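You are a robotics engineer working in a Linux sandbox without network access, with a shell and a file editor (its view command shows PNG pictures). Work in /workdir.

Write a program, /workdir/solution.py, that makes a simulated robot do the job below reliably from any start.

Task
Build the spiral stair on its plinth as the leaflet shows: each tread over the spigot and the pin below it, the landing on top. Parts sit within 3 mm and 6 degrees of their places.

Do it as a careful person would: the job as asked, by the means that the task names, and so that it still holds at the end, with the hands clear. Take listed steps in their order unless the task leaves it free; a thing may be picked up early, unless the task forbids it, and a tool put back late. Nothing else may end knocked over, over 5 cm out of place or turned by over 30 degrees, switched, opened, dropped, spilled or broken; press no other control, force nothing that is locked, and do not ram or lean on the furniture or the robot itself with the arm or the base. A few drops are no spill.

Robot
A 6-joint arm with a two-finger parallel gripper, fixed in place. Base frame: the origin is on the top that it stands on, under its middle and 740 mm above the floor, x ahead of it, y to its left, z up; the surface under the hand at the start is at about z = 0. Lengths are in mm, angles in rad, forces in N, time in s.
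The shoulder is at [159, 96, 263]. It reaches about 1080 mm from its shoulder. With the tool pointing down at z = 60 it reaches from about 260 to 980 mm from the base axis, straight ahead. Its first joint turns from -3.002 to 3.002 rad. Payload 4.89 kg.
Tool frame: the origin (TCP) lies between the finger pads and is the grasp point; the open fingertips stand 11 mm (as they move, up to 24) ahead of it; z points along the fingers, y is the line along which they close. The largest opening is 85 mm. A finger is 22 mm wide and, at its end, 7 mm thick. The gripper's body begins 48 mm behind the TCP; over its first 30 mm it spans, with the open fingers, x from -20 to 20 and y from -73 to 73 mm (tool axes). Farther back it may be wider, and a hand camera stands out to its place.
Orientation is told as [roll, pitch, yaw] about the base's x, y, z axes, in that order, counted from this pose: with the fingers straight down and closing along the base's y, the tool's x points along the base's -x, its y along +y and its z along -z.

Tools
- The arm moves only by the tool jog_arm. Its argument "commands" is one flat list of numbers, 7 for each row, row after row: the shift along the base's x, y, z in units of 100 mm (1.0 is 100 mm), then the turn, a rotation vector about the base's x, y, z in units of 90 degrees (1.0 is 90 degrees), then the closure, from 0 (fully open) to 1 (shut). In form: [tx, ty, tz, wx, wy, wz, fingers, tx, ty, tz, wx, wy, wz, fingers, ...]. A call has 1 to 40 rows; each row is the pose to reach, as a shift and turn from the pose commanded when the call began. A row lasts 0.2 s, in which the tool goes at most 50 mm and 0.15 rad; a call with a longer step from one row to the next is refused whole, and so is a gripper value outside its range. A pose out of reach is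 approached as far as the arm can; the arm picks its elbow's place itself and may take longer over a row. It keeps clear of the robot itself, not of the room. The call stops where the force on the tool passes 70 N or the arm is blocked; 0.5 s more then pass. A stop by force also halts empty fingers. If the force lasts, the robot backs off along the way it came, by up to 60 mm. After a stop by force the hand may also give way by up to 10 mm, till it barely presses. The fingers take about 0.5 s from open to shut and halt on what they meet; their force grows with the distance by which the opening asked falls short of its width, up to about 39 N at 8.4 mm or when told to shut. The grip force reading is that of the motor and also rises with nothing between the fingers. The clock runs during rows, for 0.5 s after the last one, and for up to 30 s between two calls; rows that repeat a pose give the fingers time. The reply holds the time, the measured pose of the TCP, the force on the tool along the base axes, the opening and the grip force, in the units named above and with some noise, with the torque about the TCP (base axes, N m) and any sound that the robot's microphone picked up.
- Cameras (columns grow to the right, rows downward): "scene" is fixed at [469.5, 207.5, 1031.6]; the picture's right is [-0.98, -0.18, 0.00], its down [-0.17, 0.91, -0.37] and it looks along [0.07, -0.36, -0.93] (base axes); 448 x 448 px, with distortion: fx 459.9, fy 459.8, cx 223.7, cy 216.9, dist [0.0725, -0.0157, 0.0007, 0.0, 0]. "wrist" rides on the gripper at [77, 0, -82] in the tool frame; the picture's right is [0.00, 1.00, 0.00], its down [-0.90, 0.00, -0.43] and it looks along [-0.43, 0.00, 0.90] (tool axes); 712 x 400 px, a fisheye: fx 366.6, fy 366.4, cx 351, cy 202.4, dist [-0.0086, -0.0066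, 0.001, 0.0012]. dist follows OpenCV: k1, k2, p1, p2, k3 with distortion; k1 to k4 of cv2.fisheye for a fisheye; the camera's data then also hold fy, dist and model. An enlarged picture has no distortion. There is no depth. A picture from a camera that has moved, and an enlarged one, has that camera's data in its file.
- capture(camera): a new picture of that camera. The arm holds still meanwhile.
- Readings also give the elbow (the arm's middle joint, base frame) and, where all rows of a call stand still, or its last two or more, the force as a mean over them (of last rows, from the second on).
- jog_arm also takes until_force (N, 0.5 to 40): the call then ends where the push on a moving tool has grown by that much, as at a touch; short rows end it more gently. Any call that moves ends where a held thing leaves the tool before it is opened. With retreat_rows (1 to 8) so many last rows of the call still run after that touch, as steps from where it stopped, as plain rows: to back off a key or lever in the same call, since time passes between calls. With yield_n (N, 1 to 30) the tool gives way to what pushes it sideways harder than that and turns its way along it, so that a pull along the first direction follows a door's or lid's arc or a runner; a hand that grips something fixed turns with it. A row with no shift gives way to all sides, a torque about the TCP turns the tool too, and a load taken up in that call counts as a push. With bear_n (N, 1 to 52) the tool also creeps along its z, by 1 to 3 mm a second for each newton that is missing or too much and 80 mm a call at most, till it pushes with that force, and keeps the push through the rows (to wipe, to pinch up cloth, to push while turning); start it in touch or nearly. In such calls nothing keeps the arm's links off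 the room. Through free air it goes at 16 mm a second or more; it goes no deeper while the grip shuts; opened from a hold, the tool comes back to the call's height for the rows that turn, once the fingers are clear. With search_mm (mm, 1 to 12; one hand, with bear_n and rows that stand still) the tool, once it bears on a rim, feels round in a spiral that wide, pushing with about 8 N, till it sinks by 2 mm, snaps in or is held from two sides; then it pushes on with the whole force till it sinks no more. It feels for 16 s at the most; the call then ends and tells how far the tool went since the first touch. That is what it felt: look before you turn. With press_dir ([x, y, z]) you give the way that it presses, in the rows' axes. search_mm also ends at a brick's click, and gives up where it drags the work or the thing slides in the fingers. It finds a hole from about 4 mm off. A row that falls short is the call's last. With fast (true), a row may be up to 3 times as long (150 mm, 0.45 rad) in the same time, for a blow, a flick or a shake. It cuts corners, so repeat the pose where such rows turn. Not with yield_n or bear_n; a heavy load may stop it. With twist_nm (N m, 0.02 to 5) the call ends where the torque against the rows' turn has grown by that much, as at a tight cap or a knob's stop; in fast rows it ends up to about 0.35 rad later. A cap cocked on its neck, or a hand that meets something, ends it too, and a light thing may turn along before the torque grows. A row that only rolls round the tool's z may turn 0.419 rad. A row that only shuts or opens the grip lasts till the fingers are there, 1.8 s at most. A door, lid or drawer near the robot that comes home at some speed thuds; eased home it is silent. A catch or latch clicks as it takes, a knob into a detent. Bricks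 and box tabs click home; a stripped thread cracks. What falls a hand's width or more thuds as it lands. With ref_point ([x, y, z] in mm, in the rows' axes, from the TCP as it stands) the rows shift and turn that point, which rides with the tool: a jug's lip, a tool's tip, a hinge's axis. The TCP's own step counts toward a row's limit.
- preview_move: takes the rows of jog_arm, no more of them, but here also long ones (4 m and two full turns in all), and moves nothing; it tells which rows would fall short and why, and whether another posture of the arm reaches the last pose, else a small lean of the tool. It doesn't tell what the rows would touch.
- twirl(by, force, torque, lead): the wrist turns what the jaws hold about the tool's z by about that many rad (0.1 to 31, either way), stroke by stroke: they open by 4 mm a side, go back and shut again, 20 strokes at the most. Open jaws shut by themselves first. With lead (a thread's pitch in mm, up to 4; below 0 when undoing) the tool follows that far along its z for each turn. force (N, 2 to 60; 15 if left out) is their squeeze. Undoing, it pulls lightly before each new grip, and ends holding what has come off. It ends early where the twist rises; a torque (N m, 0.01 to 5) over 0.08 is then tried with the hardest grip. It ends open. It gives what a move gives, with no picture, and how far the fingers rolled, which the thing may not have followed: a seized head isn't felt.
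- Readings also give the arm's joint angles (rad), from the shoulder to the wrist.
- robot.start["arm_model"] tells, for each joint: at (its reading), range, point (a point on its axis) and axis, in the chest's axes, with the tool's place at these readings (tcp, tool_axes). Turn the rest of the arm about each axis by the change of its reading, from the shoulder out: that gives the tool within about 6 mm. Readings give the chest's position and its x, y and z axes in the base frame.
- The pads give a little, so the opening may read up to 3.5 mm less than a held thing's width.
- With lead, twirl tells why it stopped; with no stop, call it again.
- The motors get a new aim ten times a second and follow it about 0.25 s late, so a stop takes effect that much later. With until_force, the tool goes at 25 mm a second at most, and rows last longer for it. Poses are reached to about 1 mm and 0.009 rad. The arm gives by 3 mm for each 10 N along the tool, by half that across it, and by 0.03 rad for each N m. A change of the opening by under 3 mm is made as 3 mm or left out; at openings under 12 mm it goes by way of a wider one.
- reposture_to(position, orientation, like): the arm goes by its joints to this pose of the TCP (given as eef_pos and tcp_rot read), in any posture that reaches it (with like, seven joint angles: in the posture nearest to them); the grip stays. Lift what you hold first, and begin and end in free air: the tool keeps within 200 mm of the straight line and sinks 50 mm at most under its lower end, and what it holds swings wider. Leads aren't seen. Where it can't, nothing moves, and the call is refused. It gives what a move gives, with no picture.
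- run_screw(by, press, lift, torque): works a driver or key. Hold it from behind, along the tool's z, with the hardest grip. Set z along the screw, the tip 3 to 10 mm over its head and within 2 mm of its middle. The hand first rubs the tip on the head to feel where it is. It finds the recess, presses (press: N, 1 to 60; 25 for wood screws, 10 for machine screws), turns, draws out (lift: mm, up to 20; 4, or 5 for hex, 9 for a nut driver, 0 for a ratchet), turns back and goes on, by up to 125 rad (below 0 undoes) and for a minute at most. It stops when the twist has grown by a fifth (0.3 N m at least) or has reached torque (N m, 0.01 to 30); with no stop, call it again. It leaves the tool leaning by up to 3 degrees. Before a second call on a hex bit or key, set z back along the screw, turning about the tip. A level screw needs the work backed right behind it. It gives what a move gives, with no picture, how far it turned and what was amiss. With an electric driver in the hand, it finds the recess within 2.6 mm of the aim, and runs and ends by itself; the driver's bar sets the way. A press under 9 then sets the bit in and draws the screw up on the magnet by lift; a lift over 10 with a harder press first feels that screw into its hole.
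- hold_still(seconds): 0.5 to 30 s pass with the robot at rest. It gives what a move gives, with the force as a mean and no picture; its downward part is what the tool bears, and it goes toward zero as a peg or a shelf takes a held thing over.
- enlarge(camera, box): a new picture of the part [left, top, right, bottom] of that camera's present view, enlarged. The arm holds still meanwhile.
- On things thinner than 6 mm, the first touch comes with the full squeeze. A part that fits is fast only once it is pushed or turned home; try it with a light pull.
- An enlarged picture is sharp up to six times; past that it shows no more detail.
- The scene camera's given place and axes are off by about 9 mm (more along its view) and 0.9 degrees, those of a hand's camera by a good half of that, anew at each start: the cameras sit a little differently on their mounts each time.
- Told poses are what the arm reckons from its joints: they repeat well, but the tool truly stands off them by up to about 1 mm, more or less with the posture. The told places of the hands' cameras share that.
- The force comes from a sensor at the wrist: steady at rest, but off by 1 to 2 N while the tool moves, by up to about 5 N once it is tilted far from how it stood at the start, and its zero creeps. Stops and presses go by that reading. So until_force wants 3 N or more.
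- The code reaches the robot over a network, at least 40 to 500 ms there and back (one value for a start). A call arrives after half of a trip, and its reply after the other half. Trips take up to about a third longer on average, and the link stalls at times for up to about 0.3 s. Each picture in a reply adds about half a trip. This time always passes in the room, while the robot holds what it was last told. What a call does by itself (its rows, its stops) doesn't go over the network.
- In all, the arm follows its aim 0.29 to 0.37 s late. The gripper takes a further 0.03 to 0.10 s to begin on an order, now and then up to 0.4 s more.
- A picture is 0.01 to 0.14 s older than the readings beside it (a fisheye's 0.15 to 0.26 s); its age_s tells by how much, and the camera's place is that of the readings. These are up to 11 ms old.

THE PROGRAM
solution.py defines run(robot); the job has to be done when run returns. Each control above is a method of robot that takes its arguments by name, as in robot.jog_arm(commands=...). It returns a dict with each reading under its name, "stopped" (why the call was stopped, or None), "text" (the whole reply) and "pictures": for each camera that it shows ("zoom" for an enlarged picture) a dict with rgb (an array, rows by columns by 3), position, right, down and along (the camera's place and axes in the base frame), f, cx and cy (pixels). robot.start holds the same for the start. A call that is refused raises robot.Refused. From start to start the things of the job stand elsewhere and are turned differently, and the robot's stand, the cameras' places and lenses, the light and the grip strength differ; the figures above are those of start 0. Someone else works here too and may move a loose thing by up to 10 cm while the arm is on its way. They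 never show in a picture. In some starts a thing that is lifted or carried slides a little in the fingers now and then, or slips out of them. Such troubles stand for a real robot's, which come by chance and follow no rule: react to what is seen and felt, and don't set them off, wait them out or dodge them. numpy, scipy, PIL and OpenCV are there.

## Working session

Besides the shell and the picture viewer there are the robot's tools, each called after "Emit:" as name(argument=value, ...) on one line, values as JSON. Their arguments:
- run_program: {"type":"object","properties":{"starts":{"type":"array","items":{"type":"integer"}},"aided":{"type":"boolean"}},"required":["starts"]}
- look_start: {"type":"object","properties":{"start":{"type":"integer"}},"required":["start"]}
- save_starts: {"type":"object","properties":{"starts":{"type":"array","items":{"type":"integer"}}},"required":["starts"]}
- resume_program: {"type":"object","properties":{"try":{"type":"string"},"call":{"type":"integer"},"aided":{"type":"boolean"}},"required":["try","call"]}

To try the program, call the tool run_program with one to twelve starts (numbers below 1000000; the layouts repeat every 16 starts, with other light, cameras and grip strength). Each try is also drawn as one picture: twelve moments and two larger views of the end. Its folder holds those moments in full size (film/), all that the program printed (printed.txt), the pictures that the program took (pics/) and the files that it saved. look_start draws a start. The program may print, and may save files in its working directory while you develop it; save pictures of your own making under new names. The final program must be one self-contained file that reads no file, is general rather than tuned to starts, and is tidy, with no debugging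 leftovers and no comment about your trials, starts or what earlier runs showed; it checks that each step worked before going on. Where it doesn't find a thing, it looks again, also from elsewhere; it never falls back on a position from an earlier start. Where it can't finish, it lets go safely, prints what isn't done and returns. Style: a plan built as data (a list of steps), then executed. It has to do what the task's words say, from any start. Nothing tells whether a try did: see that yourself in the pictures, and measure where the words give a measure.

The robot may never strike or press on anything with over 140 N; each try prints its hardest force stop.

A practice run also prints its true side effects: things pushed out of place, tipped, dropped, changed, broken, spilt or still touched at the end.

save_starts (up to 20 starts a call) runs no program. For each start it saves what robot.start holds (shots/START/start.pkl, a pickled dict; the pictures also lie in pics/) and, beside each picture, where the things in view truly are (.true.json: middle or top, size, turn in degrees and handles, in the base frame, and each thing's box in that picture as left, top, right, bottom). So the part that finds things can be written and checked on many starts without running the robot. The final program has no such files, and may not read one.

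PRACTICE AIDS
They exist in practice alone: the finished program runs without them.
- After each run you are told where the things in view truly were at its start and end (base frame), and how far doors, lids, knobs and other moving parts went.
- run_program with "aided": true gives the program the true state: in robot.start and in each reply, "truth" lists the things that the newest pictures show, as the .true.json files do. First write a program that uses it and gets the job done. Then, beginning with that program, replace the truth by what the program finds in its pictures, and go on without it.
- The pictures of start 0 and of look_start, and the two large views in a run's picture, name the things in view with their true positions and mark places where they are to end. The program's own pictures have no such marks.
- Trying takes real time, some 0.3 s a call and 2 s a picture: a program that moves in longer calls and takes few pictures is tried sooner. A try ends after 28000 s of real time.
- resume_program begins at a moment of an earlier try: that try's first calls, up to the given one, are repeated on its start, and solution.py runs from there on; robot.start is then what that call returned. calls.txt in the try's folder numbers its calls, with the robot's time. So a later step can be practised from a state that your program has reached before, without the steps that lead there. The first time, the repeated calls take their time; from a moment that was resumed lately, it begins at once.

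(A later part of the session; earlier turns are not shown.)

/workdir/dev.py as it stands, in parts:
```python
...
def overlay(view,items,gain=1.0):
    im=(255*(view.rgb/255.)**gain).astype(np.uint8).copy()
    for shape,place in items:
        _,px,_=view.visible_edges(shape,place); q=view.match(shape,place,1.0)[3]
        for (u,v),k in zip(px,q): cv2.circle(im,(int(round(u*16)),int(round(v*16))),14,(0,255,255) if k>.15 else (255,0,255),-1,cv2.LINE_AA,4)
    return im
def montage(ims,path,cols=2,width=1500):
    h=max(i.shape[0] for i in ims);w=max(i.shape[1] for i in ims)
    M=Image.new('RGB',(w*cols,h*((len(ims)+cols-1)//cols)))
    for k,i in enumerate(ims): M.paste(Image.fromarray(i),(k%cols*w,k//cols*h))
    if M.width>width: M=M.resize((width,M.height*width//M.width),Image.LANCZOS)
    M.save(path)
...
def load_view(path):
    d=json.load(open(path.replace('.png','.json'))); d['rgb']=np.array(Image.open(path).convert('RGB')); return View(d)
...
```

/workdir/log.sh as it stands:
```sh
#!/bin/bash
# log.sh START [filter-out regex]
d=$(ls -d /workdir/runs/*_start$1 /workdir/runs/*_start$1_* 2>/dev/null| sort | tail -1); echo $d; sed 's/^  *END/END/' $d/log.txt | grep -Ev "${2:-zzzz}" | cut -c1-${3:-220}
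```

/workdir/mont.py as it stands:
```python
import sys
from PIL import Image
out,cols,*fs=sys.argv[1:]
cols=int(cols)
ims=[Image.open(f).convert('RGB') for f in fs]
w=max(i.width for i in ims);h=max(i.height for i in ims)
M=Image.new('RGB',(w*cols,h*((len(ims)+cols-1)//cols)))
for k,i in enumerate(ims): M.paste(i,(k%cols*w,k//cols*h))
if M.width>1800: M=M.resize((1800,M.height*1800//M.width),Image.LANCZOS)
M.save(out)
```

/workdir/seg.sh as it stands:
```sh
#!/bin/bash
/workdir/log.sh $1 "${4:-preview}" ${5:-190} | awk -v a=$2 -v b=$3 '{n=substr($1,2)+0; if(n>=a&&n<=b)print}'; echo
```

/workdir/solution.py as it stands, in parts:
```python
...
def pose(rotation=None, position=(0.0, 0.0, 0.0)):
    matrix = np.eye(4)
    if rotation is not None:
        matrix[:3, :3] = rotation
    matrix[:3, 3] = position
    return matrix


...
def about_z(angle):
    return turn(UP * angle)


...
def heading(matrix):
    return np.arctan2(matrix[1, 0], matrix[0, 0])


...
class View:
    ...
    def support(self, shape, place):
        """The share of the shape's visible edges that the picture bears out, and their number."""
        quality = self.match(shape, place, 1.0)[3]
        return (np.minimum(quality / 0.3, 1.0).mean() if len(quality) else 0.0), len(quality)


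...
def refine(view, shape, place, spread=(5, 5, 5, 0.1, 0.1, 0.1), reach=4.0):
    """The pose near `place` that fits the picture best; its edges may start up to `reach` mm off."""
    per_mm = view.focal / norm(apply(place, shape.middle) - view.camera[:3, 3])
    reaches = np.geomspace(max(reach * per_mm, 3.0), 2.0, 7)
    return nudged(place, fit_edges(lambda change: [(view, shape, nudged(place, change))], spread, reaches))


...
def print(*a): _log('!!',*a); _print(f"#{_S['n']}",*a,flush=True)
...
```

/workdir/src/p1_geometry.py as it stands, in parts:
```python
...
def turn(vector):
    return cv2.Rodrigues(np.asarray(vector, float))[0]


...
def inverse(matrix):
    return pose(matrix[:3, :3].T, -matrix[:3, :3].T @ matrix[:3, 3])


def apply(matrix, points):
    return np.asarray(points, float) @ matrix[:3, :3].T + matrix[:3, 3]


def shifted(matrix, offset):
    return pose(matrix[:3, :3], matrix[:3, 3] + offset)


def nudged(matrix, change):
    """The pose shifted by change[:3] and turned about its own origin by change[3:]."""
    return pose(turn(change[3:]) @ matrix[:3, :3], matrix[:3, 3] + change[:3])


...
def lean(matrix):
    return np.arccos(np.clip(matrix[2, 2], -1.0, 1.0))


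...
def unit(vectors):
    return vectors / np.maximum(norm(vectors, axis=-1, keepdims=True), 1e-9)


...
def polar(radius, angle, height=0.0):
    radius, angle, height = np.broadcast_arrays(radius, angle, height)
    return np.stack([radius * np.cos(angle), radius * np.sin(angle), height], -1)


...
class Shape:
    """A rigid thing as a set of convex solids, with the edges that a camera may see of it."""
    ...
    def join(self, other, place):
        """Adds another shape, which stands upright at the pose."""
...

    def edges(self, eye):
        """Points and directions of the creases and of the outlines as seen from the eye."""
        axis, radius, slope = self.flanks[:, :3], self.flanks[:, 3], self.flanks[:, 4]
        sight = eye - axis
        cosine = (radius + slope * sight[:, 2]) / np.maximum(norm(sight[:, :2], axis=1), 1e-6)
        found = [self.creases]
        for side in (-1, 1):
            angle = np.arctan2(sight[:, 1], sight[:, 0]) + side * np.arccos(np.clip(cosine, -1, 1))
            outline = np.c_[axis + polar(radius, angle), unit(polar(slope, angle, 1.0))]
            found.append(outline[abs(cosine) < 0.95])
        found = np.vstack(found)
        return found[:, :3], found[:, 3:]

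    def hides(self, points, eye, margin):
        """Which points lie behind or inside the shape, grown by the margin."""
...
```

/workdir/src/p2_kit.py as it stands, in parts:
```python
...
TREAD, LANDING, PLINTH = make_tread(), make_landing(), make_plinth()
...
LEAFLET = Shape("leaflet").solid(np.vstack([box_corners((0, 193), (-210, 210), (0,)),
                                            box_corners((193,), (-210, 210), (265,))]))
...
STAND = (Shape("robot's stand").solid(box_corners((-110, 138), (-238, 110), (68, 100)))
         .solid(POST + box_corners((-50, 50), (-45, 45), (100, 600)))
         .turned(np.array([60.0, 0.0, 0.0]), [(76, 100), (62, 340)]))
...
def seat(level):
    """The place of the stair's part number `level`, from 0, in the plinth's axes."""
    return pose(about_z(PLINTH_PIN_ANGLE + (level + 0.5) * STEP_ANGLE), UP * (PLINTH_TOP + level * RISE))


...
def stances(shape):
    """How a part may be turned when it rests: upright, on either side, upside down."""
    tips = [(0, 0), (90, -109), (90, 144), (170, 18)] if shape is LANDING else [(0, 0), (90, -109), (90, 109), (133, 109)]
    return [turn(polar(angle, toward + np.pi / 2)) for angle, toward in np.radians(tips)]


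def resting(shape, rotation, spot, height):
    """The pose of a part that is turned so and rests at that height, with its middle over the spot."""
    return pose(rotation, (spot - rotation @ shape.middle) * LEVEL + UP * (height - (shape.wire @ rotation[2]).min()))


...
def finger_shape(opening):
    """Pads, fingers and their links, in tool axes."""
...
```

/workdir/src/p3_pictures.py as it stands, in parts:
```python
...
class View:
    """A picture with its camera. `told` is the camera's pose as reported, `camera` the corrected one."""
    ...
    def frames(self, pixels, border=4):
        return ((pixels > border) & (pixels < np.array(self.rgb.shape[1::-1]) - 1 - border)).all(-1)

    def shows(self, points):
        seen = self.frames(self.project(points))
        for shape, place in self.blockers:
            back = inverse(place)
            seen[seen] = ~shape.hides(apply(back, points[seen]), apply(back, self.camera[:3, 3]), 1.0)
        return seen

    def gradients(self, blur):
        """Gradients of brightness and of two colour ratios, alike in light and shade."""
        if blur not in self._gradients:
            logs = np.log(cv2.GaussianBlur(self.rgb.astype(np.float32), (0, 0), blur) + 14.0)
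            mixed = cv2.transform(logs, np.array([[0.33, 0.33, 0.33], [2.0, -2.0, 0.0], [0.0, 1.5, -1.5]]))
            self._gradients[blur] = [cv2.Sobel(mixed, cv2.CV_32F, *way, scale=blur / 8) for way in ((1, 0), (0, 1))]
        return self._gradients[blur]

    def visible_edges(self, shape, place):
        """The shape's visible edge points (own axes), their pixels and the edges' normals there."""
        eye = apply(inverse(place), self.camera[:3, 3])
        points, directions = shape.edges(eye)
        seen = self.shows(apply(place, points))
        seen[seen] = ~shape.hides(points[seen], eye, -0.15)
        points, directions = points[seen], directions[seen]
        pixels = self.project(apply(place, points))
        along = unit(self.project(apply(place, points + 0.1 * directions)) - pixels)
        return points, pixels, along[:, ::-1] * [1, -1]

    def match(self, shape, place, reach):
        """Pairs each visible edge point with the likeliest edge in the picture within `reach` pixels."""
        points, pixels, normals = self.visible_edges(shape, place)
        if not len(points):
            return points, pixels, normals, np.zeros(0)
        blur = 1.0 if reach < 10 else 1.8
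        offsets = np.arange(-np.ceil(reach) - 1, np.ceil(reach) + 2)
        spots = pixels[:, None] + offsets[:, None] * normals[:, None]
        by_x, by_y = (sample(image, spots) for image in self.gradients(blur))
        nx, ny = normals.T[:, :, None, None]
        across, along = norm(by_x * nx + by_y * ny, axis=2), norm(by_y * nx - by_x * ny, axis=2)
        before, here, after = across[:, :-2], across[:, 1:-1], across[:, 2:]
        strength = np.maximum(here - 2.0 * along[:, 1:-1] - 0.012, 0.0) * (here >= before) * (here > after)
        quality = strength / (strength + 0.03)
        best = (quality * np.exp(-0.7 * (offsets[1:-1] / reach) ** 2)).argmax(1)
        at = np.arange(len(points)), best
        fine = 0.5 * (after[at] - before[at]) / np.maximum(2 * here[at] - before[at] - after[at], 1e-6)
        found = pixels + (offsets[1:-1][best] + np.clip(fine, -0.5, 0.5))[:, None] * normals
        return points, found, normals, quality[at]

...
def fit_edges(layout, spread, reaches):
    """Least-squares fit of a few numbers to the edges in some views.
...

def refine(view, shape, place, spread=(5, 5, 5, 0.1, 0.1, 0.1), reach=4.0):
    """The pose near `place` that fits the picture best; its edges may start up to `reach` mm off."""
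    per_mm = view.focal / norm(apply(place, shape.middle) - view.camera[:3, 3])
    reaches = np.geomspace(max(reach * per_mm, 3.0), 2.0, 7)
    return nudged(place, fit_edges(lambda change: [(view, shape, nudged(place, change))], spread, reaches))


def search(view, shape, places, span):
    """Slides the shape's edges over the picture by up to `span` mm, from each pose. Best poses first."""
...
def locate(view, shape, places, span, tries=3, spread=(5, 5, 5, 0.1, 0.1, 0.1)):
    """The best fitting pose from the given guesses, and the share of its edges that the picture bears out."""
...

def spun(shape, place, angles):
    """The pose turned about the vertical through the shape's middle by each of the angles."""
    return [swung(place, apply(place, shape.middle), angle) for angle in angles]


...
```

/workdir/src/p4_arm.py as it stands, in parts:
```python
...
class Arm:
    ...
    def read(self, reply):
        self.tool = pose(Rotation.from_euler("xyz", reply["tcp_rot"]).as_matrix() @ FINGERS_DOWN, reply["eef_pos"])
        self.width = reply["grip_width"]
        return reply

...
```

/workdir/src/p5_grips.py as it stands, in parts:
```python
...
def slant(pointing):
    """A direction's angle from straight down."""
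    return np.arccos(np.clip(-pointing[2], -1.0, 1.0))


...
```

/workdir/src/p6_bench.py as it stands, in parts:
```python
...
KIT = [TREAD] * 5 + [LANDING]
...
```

```bash
cd /workdir && python mont.py /tmp/m.png 3 runs/014_start12/fit001.jpg runs/014_start12/fit003.jpg runs/014_start11/fit033.jpg runs/014_start11/fit034.jpg runs/014_start9/fit065.jpg runs/014_start9/fit057.jpg; ls runs/014_start11 runs/014_start11/pics | grep -v fit | head -80 | tr '\n' ' '; sed -n 56,64p runs/014_start11/calls.txt | cut -c1-900
```

```text
runs/014_start11: calls.txt film film.png log.txt pics printed.txt solution.py  runs/014_start11/pics: 000_scene.json 000_scene.png 000_wrist.json 000_wrist.png 001_scene.json 001_scene.png 002_wrist.json 002_wrist.png 012_zoom.json 012_zoom.png 015_zoom.json 015_zoom.png 016_wrist.json 016_wrist.png 020_zoom.json 020_zoom.png 021_wrist.json 021_wrist.png 026_zoom.json 026_zoom.png 027_wrist.json 027_wrist.png 028_scene.json 028_scene.png 032_wrist.json 032_wrist.png 033_zoom.json 033_zoom.png 034_zoom.json 034_zoom.png 035_zoom.json 035_zoom.png 041_wrist.json 041_wrist.png 042_zoom.json 042_zoom.png 043_zoom.json 043_zoom.png 044_zoom.json 044_zoom.png 045_zoom.json 045_zoom.png 050_wrist.json 050_wrist.png 051_zoom.json 051_zoom.png 055_zoom.json 055_zoom.png 057_scene.json 057_scene.png 060_wrist.json 060_wrist.png 061_zoom.json 061_zoom.png 062_zoom.json 062_zoom.png 064_zoom.json 064_zoom.png 068_zoom.json 068_zoom.png 072_zoom.json 072_zoom.png 076_zoom.json 076_zoom.png 087_zoom.json 087_zoom.png 091_zoom.json 091_zoom.png 094_zoom.json 094_zoom.png 56 103.8 s jog_arm
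57 108.2 s jog_arm
58 108.3 s enlarge
59 110.0 s jog_arm
60 111.8 s jog_arm
61 112.9 s hold_still
62 113.1 s enlarge
63 117.1 s preview_move
64 123.5 s jog_arm
```

View /tmp/m.png

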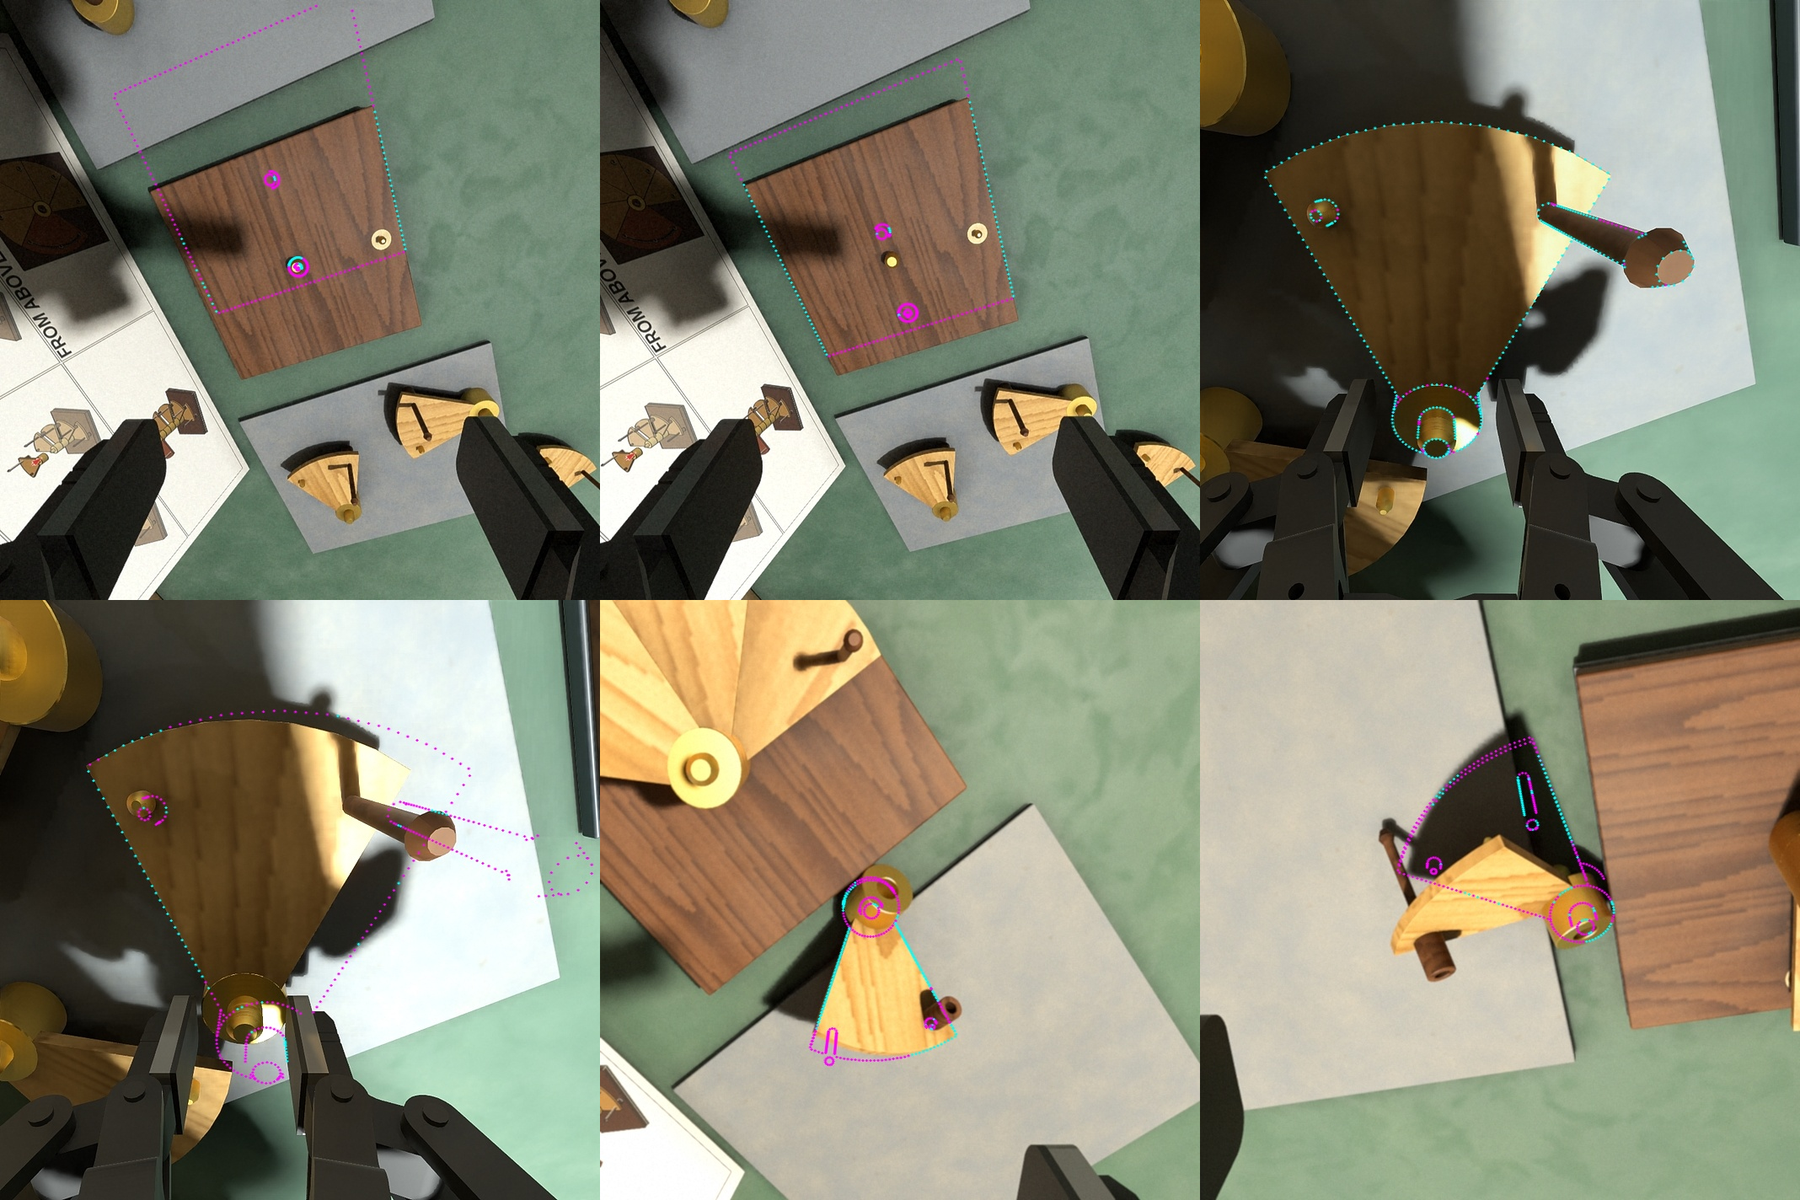

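```bash
cd /workdir && cat dev.py && cat > /tmp/d.py <<'E'
from dev import *
import solution as S
v,d=load_view('runs/014_start12/fit001.pkl')
print(d.keys(), len(d['places']), d['span'])
base=d['places'][4]
print(base)
true=S.pose(S.about_z(np.radians(-2)),[501,-323,0])
for r in (4,8):
    p=S.refine(v,S.PLINTH,true,(10,10,10,.02,.02,.1),r); print(p[:3,3],np.degrees(S.heading(p)),v.support(S.PLINTH,p))
E
python /tmp/d.py 2>&1 | tail -30 || true; cp /tmp/d.py d.py; python d.py
```

```text
import glob,pickle,json,sys,time
from PIL import Image
for f in sorted(glob.glob('/workdir/src/p*.py')): exec(compile(open(f).read(),f,'exec'))
np.set_printoptions(precision=2,suppress=True,linewidth=160)
def overlay(view,items,gain=1.0):
    im=(255*(view.rgb/255.)**gain).astype(np.uint8).copy()
    for shape,place in items:
        _,px,_=view.visible_edges(shape,place); q=view.match(shape,place,1.0)[3]
        for (u,v),k in zip(px,q): cv2.circle(im,(int(round(u*16)),int(round(v*16))),14,(0,255,255) if k>.15 else (255,0,255),-1,cv2.LINE_AA,4)
    return im
def montage(ims,path,cols=2,width=1500):
    h=max(i.shape[0] for i in ims);w=max(i.shape[1] for i in ims)
    M=Image.new('RGB',(w*cols,h*((len(ims)+cols-1)//cols)))
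    for k,i in enumerate(ims): M.paste(Image.fromarray(i),(k%cols*w,k//cols*h))
    if M.width>width: M=M.resize((width,M.height*width//M.width),Image.LANCZOS)
    M.save(path)
def true_pose(t):
    off={'stair tread':[35.5,0,0],'stair landing':[35.5,17.8,0],'stair plinth':[0,0,0],'leaflet':[96.5,0,0]}[t['name']]
    R=about_z(np.radians(t['yaw']+{'stair plinth':-90,'leaflet':90}.get(t['name'],0)))
    return pose(R,np.array([*t['centre'][:2],t['foot_top_z'][0]])-R@off)
def load_view(path):
    d=json.load(open(path.replace('.png','.json'))); d['rgb']=np.array(Image.open(path).convert('RGB')); return View(d)
def truths(s):
    out={}
    for k in [k for k in [*range(32),41,42,43,59] if k%16==s%16]:
        for c in('scene','wrist'):
            t=json.load(open(f'/workdir/shots/{k}/pics/000_{c}.true.json')); t=t if isinstance(t,list) else t['things']
            for x in t:
                if not any(y['name']==x['name'] and norm(np.subtract(y['centre'],x['centre']))<10 for y in out.values()): out[len(out)]=x
    if not any(x['name']=='leaflet' for x in out.values()): out[-1]=dict(name='leaflet',centre=[510.0,-500.0,133.0],yaw=180.0,foot_top_z=[0,265])
    return list(out.values())
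STARTS=[*range(32),41,42,43,59]
def start_of(s): return pickle.load(open(f'/workdir/shots/{s}/start.pkl','rb'))
Traceback (most recent call last):
  File "/tmp/d.py", line 3, in <module>
    v,d=load_view('runs/014_start12/fit001.pkl')
        ~~~~~~~~~^^^^^^^^^^^^^^^^^^^^^^^^^^^^^^^
  File "/workdir/dev.py", line 22, in load_view
    d=json.load(open(path.replace('.png','.json'))); d['rgb']=np.array(Image.open(path).convert('RGB')); return View(d)
UnicodeDecodeError: 'utf-8' codec can't decode byte 0x80 in position 0: invalid start byteTraceback (most recent call last):
  File "/workdir/d.py", line 3, in <module>
    v,d=load_view('runs/014_start12/fit001.pkl')
        ~~~~~~~~~^^^^^^^^^^^^^^^^^^^^^^^^^^^^^^^
  File "/workdir/dev.py", line 22, in load_view
    d=json.load(open(path.replace('.png','.json'))); d['rgb']=np.array(Image.open(path).convert('RGB')); return View(d)
    return loads(fp.read(),
                 ~~~~~~~^^
  File "<frozen codecs>", line 325, in decode
UnicodeDecodeError: 'utf-8' codec can't decode byte 0x80 in position 0: invalid start byte
```

```bash
cd /workdir && cat >> dev.py <<'E'
def stair_shape(n):
    s=PLINTH
    for k in range(n): s=Shape('stair').join(s,np.eye(4)).join(KIT[k],seat(k))
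    return s
def load_fit(path):
    d=pickle.load(open(path,'rb')); v=View.__new__(View); v.__dict__.update(d['view']); v.rgb=cv2.imdecode(d['jpg'],1); v._gradients={}
    names={'tread':TREAD,'landing':LANDING,'plinth':PLINTH,'leaflet':LEAFLET,"robot's stand":STAND}
    get=lambda n: finger_shape(2*round(d['width']/2)) if n=='fingers' else stair_shape(d['level']) if n=='stair' else names[n]
    v.blockers=[(get(n),p) for n,p in d['blockers']]; d['S']=get(d['shape'])
    return v,d
def P(T): return f"[{T[0,3]:.1f} {T[1,3]:.1f} {T[2,3]:.1f}] yaw {np.degrees(heading(T)):.1f} lean {np.degrees(lean(T)):.1f}"
E
cat > d.py <<'E'
from dev import *
v,d=load_fit('runs/014_start12/fit001.pkl')
print(len(d['places']), d['span'], P(d['places'][4]), v.focal, v.rgb.shape)
true=pose(about_z(np.radians(88)),[501,-323,0])
for r in (4,8):
    p=refine(v,PLINTH,true,(10,10,10,.02,.02,.1),r); print(P(p),v.support(PLINTH,p))
res=search(v,PLINTH,d['places'],45)
for r in res[:12]: print(P(r))
montage([overlay(v,[(PLINTH,p)]),overlay(v,[(PLINTH,res[0])])],'/tmp/m.png')
E
python d.py
```

```text
200 45.0 [510.0 -315.0 0.0] yaw -45.0 lean 0.0 430.0 (712, 712, 3)
[497.9 -323.5 4.4] yaw 87.1 lean 0.3 (np.float64(0.229404563124296), 336)
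[493.0 -322.6 11.2] yaw 88.6 lean 0.2 (np.float64(0.9900332690093526), 337)
[425.9 -324.9 0.0] yaw 3.0 lean 0.0
[533.6 -323.6 0.0] yaw 0.0 lean 0.0
[426.0 -317.4 0.0] yaw -3.0 lean 0.0
[497.7 -323.9 0.0] yaw 3.0 lean 0.0
[496.4 -323.4 0.0] yaw 6.0 lean 0.0
[495.9 -324.7 0.0] yaw -6.0 lean 0.0
[499.0 -324.4 0.0] yaw -3.0 lean 0.0
[426.1 -328.1 0.0] yaw 6.0 lean 0.0
[426.2 -320.5 0.0] yaw 0.0 lean 0.0
[430.0 -235.6 0.0] yaw -9.0 lean 0.0
[426.3 -338.9 0.0] yaw 15.0 lean 0.0
[432.6 -224.8 0.0] yaw -18.0 lean 0.0
```

```bash
cd /workdir && grep TRUE runs/014_start9/log.txt | tail -3 | cut -c1-300; ls runs/014_start9 | grep -c fit; cat > d.py <<'E'
from dev import *
rng=np.random.default_rng(0)
ims=[]
best=None
for f in ('065','057','075'):
    v,d=load_fit(f'runs/014_start9/fit{f}.pkl')
    t=time.time()
    if best is None:
        c=np.array([655,-301,26.])
        G=[]
        for k in range(3000):
            R=turn(rng.normal(size=3)*.2)@about_z(np.radians(-34-38))@stances(TREAD)[3]
            R=about_z(np.radians(-34+rng.normal()*8)-heading(R))@R
            G.append(resting(TREAD,R,c,4))
        best,s=locate(v,TREAD,G,50,tries=10,spread=(8,8,8,.15,.15,.15))
    else: best,s=locate(v,TREAD,[best],10)
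    print(P(best),s,time.time()-t, 'down',-best[2,:3], np.degrees(slant(stances(TREAD)[3]@-best[2,:3])))
    ims.append(overlay(v,[(TREAD,best)]))
np.save('/tmp/true9.npy',best)
montage(ims,'/tmp/m.png',3,1800)
E
python d.py
```

```text
#87   TRUE []
#89   TRUE [('stair tread', (735.0, -390.0, 46.0), -90.0, 0)]
#106   TRUE [('stair tread', (745.0, -256.0, 46.0), -79.0, 0)]
3288
[615.5 -278.8 58.7] yaw -31.5 lean 157.4 0.3724450854864925 10.845015287399292 down [-0.02  0.38  0.92] 25.948258879675702
[620.9 -290.3 59.4] yaw -33.3 lean 156.3 0.18450361242710533 0.09326505661010742 down [-0.03  0.4   0.92] 24.52280281236724
[615.3 -279.0 59.6] yaw -31.3 lean 157.4 0.34295145187689263 0.12862443923950195 down [-0.01  0.38  0.92] 26.126534753297047
```

View /tmp/m.png

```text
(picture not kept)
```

```bash
cd /workdir && python - <<'E'
import re
p='src/p3_pictures.py'; s=open(p).read()
a=s.index('def refine('); b=s.index('def spun(')
new='''def refine(view, shape, place, spread, reach=0.06):
    """The pose near `place` that fits the picture best; its edges may start off by `reach` of its radius."""
    per_mm = view.focal / norm(apply(place, shape.middle) - view.camera[:3, 3])
    reaches = np.geomspace(max(reach * shape.radius * per_mm, 3.0), 2.0, 7)
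    return nudged(place, fit_edges(lambda change: [(view, shape, nudged(place, change))], spread, reaches))


def edge_maps(view, per_mm, cell):
    """For each of twelve directions, in which cells there is an edge that is not of a known thing."""
    unknown = np.ones(view.rgb.shape[:2], np.float32)
    for shape, place in view.blockers:
        for pixel in view.sketch(shape, place)[0].astype(int).tolist():
            cv2.circle(unknown, pixel, round(1.5 * per_mm), 0.3, -1)
    by_x, by_y = view.gradients(1.8)
    xx, xy, yy = (by_x ** 2).sum(2), (by_x * by_y).sum(2), (by_y ** 2).sum(2)
    across = [np.sqrt(abs(xx * c * c + 2 * xy * c * s + yy * s * s))
              for c, s, _ in polar(1.0, np.arange(12) * np.pi / 12).tolist()]
    for way in range(12):
        strength = np.maximum(across[way] - 1.5 * across[way - 6] - 0.015, 0.0)
        pooled = cv2.dilate(unknown * strength / (strength + 0.06), np.ones((cell + 1 | 1,) * 2))
        yield cv2.GaussianBlur(pooled[::cell, ::cell], (0, 0), 0.8)


def search(view, shape, places, span, coarseness=1):
    """Slides the shape's edges over the picture by up to `span` mm, from each pose. Best poses first."""
    eye, distance = view.camera[:3, 3], max(apply(inverse(view.camera) @ places[0], shape.middle)[2], 50.0)
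    per_mm = view.focal / distance
    cell = max(1, round(0.022 * coarseness * shape.radius * per_mm))
    steps = int(span * per_mm / cell) + 1
    maps = np.array([np.pad(edges, steps + 1) for edges in edge_maps(view, per_mm, cell)])
    windows = np.lib.stride_tricks.sliding_window_view(maps, (2 * steps + 1,) * 2, (1, 2))
    results = []
    for place in places:
        pixels, normals = view.sketch(shape, place, 2 * coarseness - 1)
        ways = np.round(np.arctan2(normals[:, 1], normals[:, 0]) * 12 / np.pi).astype(int) % 12
        columns, rows = np.round(pixels / cell).astype(int).T + 1
        scores = windows[ways, rows, columns].sum(0) / (len(pixels) + 60 / coarseness)
        shift = (np.array(np.unravel_index(scores.argmax(), scores.shape))[::-1] - steps) * cell
        middle = apply(place, shape.middle)
        sight = middle + view.camera[:3, :2] @ shift / per_mm - eye
        level = min(max((middle[2] - eye[2]) / min(sight[2], -1.0), 0.85), 1.15)
        results.append((scores.max(), shifted(place, eye + level * sight - middle)))
    return [place for _, place in sorted(results, key=lambda result: -result[0])]


def locate(view, shape, places, span, tries=3, spread=(5, 5, 5, 0.1, 0.1, 0.1)):
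    """The best fitting pose from the given guesses, and the share of its edges that the picture bears out."""
    best = places[0], 0.0
    for place in search(view, shape, places, span)[:tries]:
        for _ in range(2):
            place = refine(view, shape, place, spread)
            share, count = view.support(shape, place)
            if count >= 60 and share > best[1]:
                best = place, share
            if not 0.3 < share < 0.8:
                break
        if best[1] >= 0.8:
            break
    return best


def tumbled(view, shape, spot, height):
    """Likely poses for a part that rests near the spot and may be turned any way."""
    rests = [resting(shape, rotation, spot, height) for rotation in Rotation.random(12000, 0).as_matrix()]
    jolts = [pose(turn(0.07 * np.array(way))) for way in product((0, -1, 1), repeat=3)]
    middle = pose(None, shape.middle)
    return [place @ middle @ jolt @ inverse(middle) for place in search(view, shape, rests, 50.0, 2)[:60] for jolt in jolts]


'''
s=s[:a]+new+s[b:]
old=s[s.index('    def visible_edges('):s.index('    def match(')]
new='''    def trace(self, place, points, directions):
        """The pixels of edge points of a shape at the pose, and the edges' normals there."""
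        pixels, ahead = self.pixels(apply(inverse(self.camera) @ place, [points, points + 0.1 * directions]))
        return pixels, unit(ahead - pixels)[:, ::-1] * [1, -1]

    def sketch(self, shape, place, stride=1):
        """A quick trace of the shape's edges, as if nothing stood in the way."""
        eye = apply(inverse(place), self.camera[:3, 3])
        grid = 2.0 ** round(np.log2(norm(eye) / 7))
        points, directions = shape.edges(tuple(np.round(eye / grid) * grid + 0.1))
        pixels, normals = self.trace(place, points[::stride], directions[::stride])
        framed = self.frames(pixels)
        return pixels[framed], normals[framed]

    def visible_edges(self, shape, place):
        """The shape's visible edge points (own axes), their pixels and the edges' normals there."""
        points, directions = shape.edges(tuple(apply(inverse(place), self.camera[:3, 3])))
        seen = self.shows(apply(place, points))
        return points[seen], *self.trace(place, points[seen], directions[seen])

'''
s=s.replace(old,new); open(p,'w').write(s)

p='src/p1_geometry.py'; s=open(p).read()
s=s.replace('''    def edges(self, eye):
        """Points and directions of the creases and of the outlines as seen from the eye."""''','''    @lru_cache(maxsize=3000)
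    def edges(self, eye):
        """Points and directions of those creases and outlines that can be seen from the eye."""''')
s=s.replace('''        found = np.vstack(found)
        return found[:, :3], found[:, 3:]''','''        found = np.vstack(found)
        return np.hsplit(found[~self.hides(found[:, :3], np.array(eye), -0.15)], 2)''')
open(p,'w').write(s)
E
cat > d.py <<'E'
from dev import *
ims=[]
for f in ('065','057','075','099'):
    v,d=load_fit(f'runs/014_start9/fit{f}.pkl')
    t=time.time()
    G=tumbled(v,TREAD,np.array([645,-291,21.]),4); t1=time.time()-t
    best,s=locate(v,TREAD,G,8,tries=8,spread=(8,8,8,.15,.15,.15))
    print(P(best),s,t1,time.time()-t, 'down',-best[2,:3])
    ims.append(overlay(v,[(TREAD,best)]))
for f in ('001','003'):
    v,d=load_fit(f'runs/014_start12/fit{f}.pkl')
    best,s=locate(v,PLINTH,d['places'],45,*d['a'],**d['k']); print(P(best),s)
    ims.append(overlay(v,[(PLINTH,best)]))
montage(ims,'/tmp/m.png',3,1500)
E
python d.py; python -c "
from dev import *
print(TREAD.radius,LANDING.radius,PLINTH.radius)"
```

```text
[622.4 -261.5 25.8] yaw -34.3 lean 132.6 0.7300967849406208 3.2488718032836914 4.160593271255493 down [-0.68 -0.29  0.68]
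[622.2 -260.0 25.6] yaw -34.4 lean 133.2 0.7980275254526619 2.6912055015563965 3.6855554580688477 down [-0.67 -0.28  0.68]
[622.4 -261.5 25.7] yaw -34.2 lean 132.7 0.7449370519745887 2.466684341430664 3.420710563659668 down [-0.68 -0.29  0.68]
[622.1 -261.6 26.2] yaw -34.3 lean 132.9 0.8054812991386032 2.728224992752075 3.207327127456665 down [-0.68 -0.28  0.68]
[493.0 -322.6 11.2] yaw -1.4 lean 0.2 0.6857976123087849
[492.6 -322.5 11.4] yaw -1.4 lean 0.3 0.6790700855127295
62.8405173832934 76.01718127971286 126.05974773891944
```

```bash
cd /workdir && ./seg.sh 4 0 100 'preview|TRUE|share 0\.[0-4]' 160; ./seg.sh 4 296 310 'preview' 260;  ./seg.sh 4 365 407 'preview|TRUE' 160
```

```text
/workdir/runs/014_start4
#7   fit001 plinth share 0.67 n 380 [260.5 -526.2 -0.6] yaw -2.0 lean 0.4 moved 105.9 cpu 0.6
#7 find_plinth  cpu 2.8
#11   fit002 plinth share 0.92 n 380 [260.5 -526.7 -1.2] yaw 87.9 lean 0.4 moved 0.9 cpu 0.1
#15   fit003 plinth share 0.92 n 336 [253.6 -523.5 -0.5] yaw 87.9 lean 0.3 moved 7.4 cpu 0.1
#20   fit004 plinth share 0.97 n 381 [254.9 -533.0 -1.5] yaw 87.9 lean 0.3 moved 8.7 cpu 0.1
#20 calibrate [-4.4 -1.5 -1.1] [-0.4 -0.1  0.1] plinth [255.3 -528.0 0.0] yaw 87.8 lean 0.0 leaflet [563.2 -570.9 0.0] yaw 0.8 lean 0.0 cpu 5.4
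#25   fit005 tread share 0.61 n 480 [414.8 -741.4 8.2] yaw 169.8 lean 0.0 moved 16.1 cpu 0.5
#25   fit006 landing share 0.86 n 658 [414.6 -741.4 7.8] yaw 169.7 lean 0.1 moved 9.6 cpu 0.4
#26   fit007 tread share 0.89 n 429 [197.2 -727.6 8.7] yaw 1.4 lean 0.2 moved 91.4 cpu 0.3
#28   fit013 tread share 0.90 n 432 [189.8 -844.4 8.6] yaw -5.6 lean 0.2 moved 88.9 cpu 0.3
#32   fit015 tread share 0.85 n 441 [149.3 -333.2 0.8] yaw -91.0 lean 0.3 moved 67.6 cpu 0.3
#34   fit021 tread share 0.75 n 468 [237.6 -198.7 9.8] yaw -41.7 lean 0.7 moved 72.2 cpu 0.8
#39   fit027 tread share 1.00 n 111 [188.8 -843.3 8.5] yaw -5.4 lean 0.3 moved 112.9 cpu 0.4
#63   fit059 tread share 0.92 n 96 [196.9 -723.7 5.3] yaw 1.6 lean 0.9 moved 118.1 cpu 0.3
#63   fit063 tread share 0.50 n 126 [195.2 -719.6 5.7] yaw 1.3 lean 14.1 moved 114.9 cpu 5.5
#64   fit065 tread share 0.96 n 96 [196.8 -723.3 4.8] yaw 1.6 lean 0.8 moved 104.2 cpu 0.4
#65   fit071 tread share 0.96 n 85 [189.8 -841.4 5.2] yaw -5.6 lean 1.9 moved 109.0 cpu 0.3
#65   fit075 tread share 0.79 n 132 [187.9 -836.8 7.5] yaw -4.7 lean 14.3 moved 53.6 cpu 5.5
#75   fit083 tread share 0.87 n 75 [196.1 -722.7 3.1] yaw 1.9 lean 1.3 moved 100.3 cpu 0.4
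#86 !! find the treads and the landing: a tread is not to be found
#92   fit115 tread share 0.77 n 467 [405.2 -198.5 9.2] yaw -64.6 lean 0.4 moved 76.3 cpu 0.7
#92 find_parts  cpu 1.7
#95 approach [197.2 -727.6 8.7] yaw 1.4 lean 0.2 grip w30 cost 1.0 [-3.0 0.0 29.7] yaw -0.0 lean 180.0 cpu 0.9
#96   fit117 tread share 0.83 n 350 [197.6 -725.3 8.5] yaw 1.4 lean 0.2 moved 2.4 cpu 0.1
#98   jog 344.2 [194.4, -725.1, 37.8] F [-0.6, 0.8, 0.4] w 46.0 []
#99   fit118 tread share 0.85 n 364 [197.7 -725.3 8.4] yaw 1.4 lean 0.2 moved 0.2 cpu 0.1

#297   fit185 tread share 0.79 n 480 [148.2 -728.0 13.8] yaw -168.2 lean 89.9 moved 1.8 cpu 0.2
#297 park  cpu 0.5
#299 approach [148.2 -728.0 13.8] yaw -168.2 lean 89.9 grip w30 cost 5.7 [0.0 20.7 3.0] yaw -90.0 lean 90.0 cpu 0.4
#300   fit186 tread share 0.84 n 448 [148.4 -728.1 15.0] yaw -168.1 lean 89.7 moved 1.2 cpu 0.1
#302   jog 734.5 [155.8, -724.1, 37.1] F [-1.3, 1.4, 0.6] w 46.5 ['stopped in row 18: the force on the tool changed by as much as was asked; the commanded pose now lies on the r']
#302   TRUE [('stair landing', (385.0, -754.0, 51.0), 168.0, 0)]
#303 !! fit tread 5: the fingers did not get round the tread
#306 approach [148.4 -728.1 15.0] yaw -168.1 lean 89.7 grip w30 cost 5.7 [0.0 20.7 3.0] yaw -90.0 lean 90.0 cpu 0.3
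#307   fit187 tread share 0.83 n 449 [148.6 -728.0 14.9] yaw -168.1 lean 89.7 moved 0.3 cpu 0.1
#309   jog 745.4 [154.5, -723.9, 34.6] F [-1.1, 1.6, 0.8] w 46.5 []
#310   fit188 tread share 0.82 n 439 [148.4 -727.8 14.6] yaw -168.1 lean 89.8 moved 0.4 cpu 0.1

#365   fit203 tread share 0.91 n 423 [255.5 -529.7 94.3] yaw -117.1 lean 0.2 moved 0.9 cpu 0.1
#365 measure_seat [255.5 -529.7 118.3] yaw -72.1 lean 0.0 cpu 0.3
#367   jog 898.0 [252.2, -523.2, 164.2] F [-0.6, -0.2, -1.5] w 29.7 []
#368   fit204 tread share 0.83 n 337 [255.7 -529.7 135.5] yaw -72.1 lean 0.1 moved 0.1 cpu 0.1
#368 measure_held off [-0.9 -0.3 -0.9] [-0.6  3.2 -1.5] w 29.7 cpu 0.1
#370   jog 902.7 [251.7, -522.8, 147.1] F [-0.5, 2.1, 6.2] w 29.7 []
#374   fit205 tread share 0.91 n 334 [255.7 -528.9 118.4] yaw -72.2 lean 0.3 moved 0.9 cpu 0.1
#374 set_on_stair  cpu 0.3
#377 approach [414.9 -739.9 9.1] yaw 169.8 lean 0.1 grip w14 cost 0.0 [0.0 0.0 53.4] yaw 15.0 lean 180.0 cpu 0.5
#378   fit206 landing share 0.86 n 436 [423.9 -743.8 8.3] yaw 169.1 lean 0.2 moved 9.8 cpu 0.1
#378 !! fit the landing: the landing has shifted
#381 approach [423.9 -743.8 8.3] yaw 169.1 lean 0.2 grip w14 cost 0.0 [0.0 0.0 53.4] yaw 15.0 lean 180.0 cpu 0.2
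#382   fit207 landing share 0.89 n 362 [424.0 -743.8 8.2] yaw 169.1 lean 0.2 moved 0.2 cpu 0.1
#384   jog 928.5 [423.8, -744.2, 60.7] F [-0.5, 0.5, 0.2] w 29.9 []
#385   fit208 landing share 0.89 n 398 [423.9 -744.3 8.1] yaw 168.9 lean 0.2 moved 0.5 cpu 0.1
#387 pick  cpu 0.5
#388   fit209 landing share 0.86 n 302 [423.9 -743.8 110.4] yaw 168.9 lean 0.3 moved 0.6 cpu 0.1
#388 measure_held off [-0.2 -0.5  0.2] [-0.3  0.3 -0.3] w 14.0 cpu 0.1
#392   fit210 landing share 0.85 n 315 [302.4 -446.7 221.7] yaw -25.6 lean 0.8 moved 0.6 cpu 0.1
#392 measure_held off [-0.8 -0.6 -0. ] [-0.6  1.3  1.1] w 14.0 cpu 0.1
#393   fit211 tread share 0.86 n 362 [256.5 -529.7 118.2] yaw -72.1 lean 0.1 moved 1.0 cpu 0.1
#393 measure_seat [256.5 -529.7 142.2] yaw -27.1 lean 0.0 cpu 0.3
#395   jog 946.7 [255.6, -529.7, 212.6] F [-0.5, 0.9, -1.6] w 14.0 []
#396   fit212 landing share 0.85 n 316 [256.0 -529.3 158.9] yaw -26.8 lean 0.1 moved 0.2 cpu 0.1
#396 measure_held off [-0.9 -0.5 -0.1] [-0.5  1.3  1.3] w 14.0 cpu 0.1
#398   jog 951.4 [255.4, -529.9, 195.1] F [-0.5, 1.8, 5.0] w 14.0 []
#402   fit213 landing share 0.77 n 381 [255.6 -529.5 142.0] yaw -26.6 lean 0.1 moved 0.7 cpu 0.4
#402 set_on_stair  cpu 0.5
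#406   fit214 stair share 0.77 n 1516 [255.7 -528.3 1.5] yaw 87.8 lean 0.5 moved 106.5 cpu 3.4
#407   fit215 tread share 0.86 n 127 [255.8 -528.2 23.5] yaw 107.8 lean 0.2 moved 0.2 cpu 0.1
#407   fit216 tread share 0.86 n 131 [255.6 -528.7 47.5] yaw 152.9 lean 0.1 moved 0.4 cpu 0.1
#407   fit217 tread share 0.82 n 138 [255.8 -528.8 71.5] yaw -161.9 lean 0.1 moved 0.5 cpu 0.1
#407   fit218 tread share 0.91 n 109 [256.2 -529.0 95.5] yaw -117.2 lean 0.1 moved 0.9 cpu 0.1
#407   fit219 tread share 0.83 n 181 [255.7 -529.3 119.3] yaw -72.0 lean 0.1 moved 1.0 cpu 0.1
#407   fit220 landing share 0.81 n 559 [256.2 -529.7 141.9] yaw -26.7 lean 0.2 moved 2.2 cpu 0.1
#407 check_stair  cpu 4.4
#407 !! The stair is built.
#407 !! END built 6 calls 407 real 901 cpu 297
```

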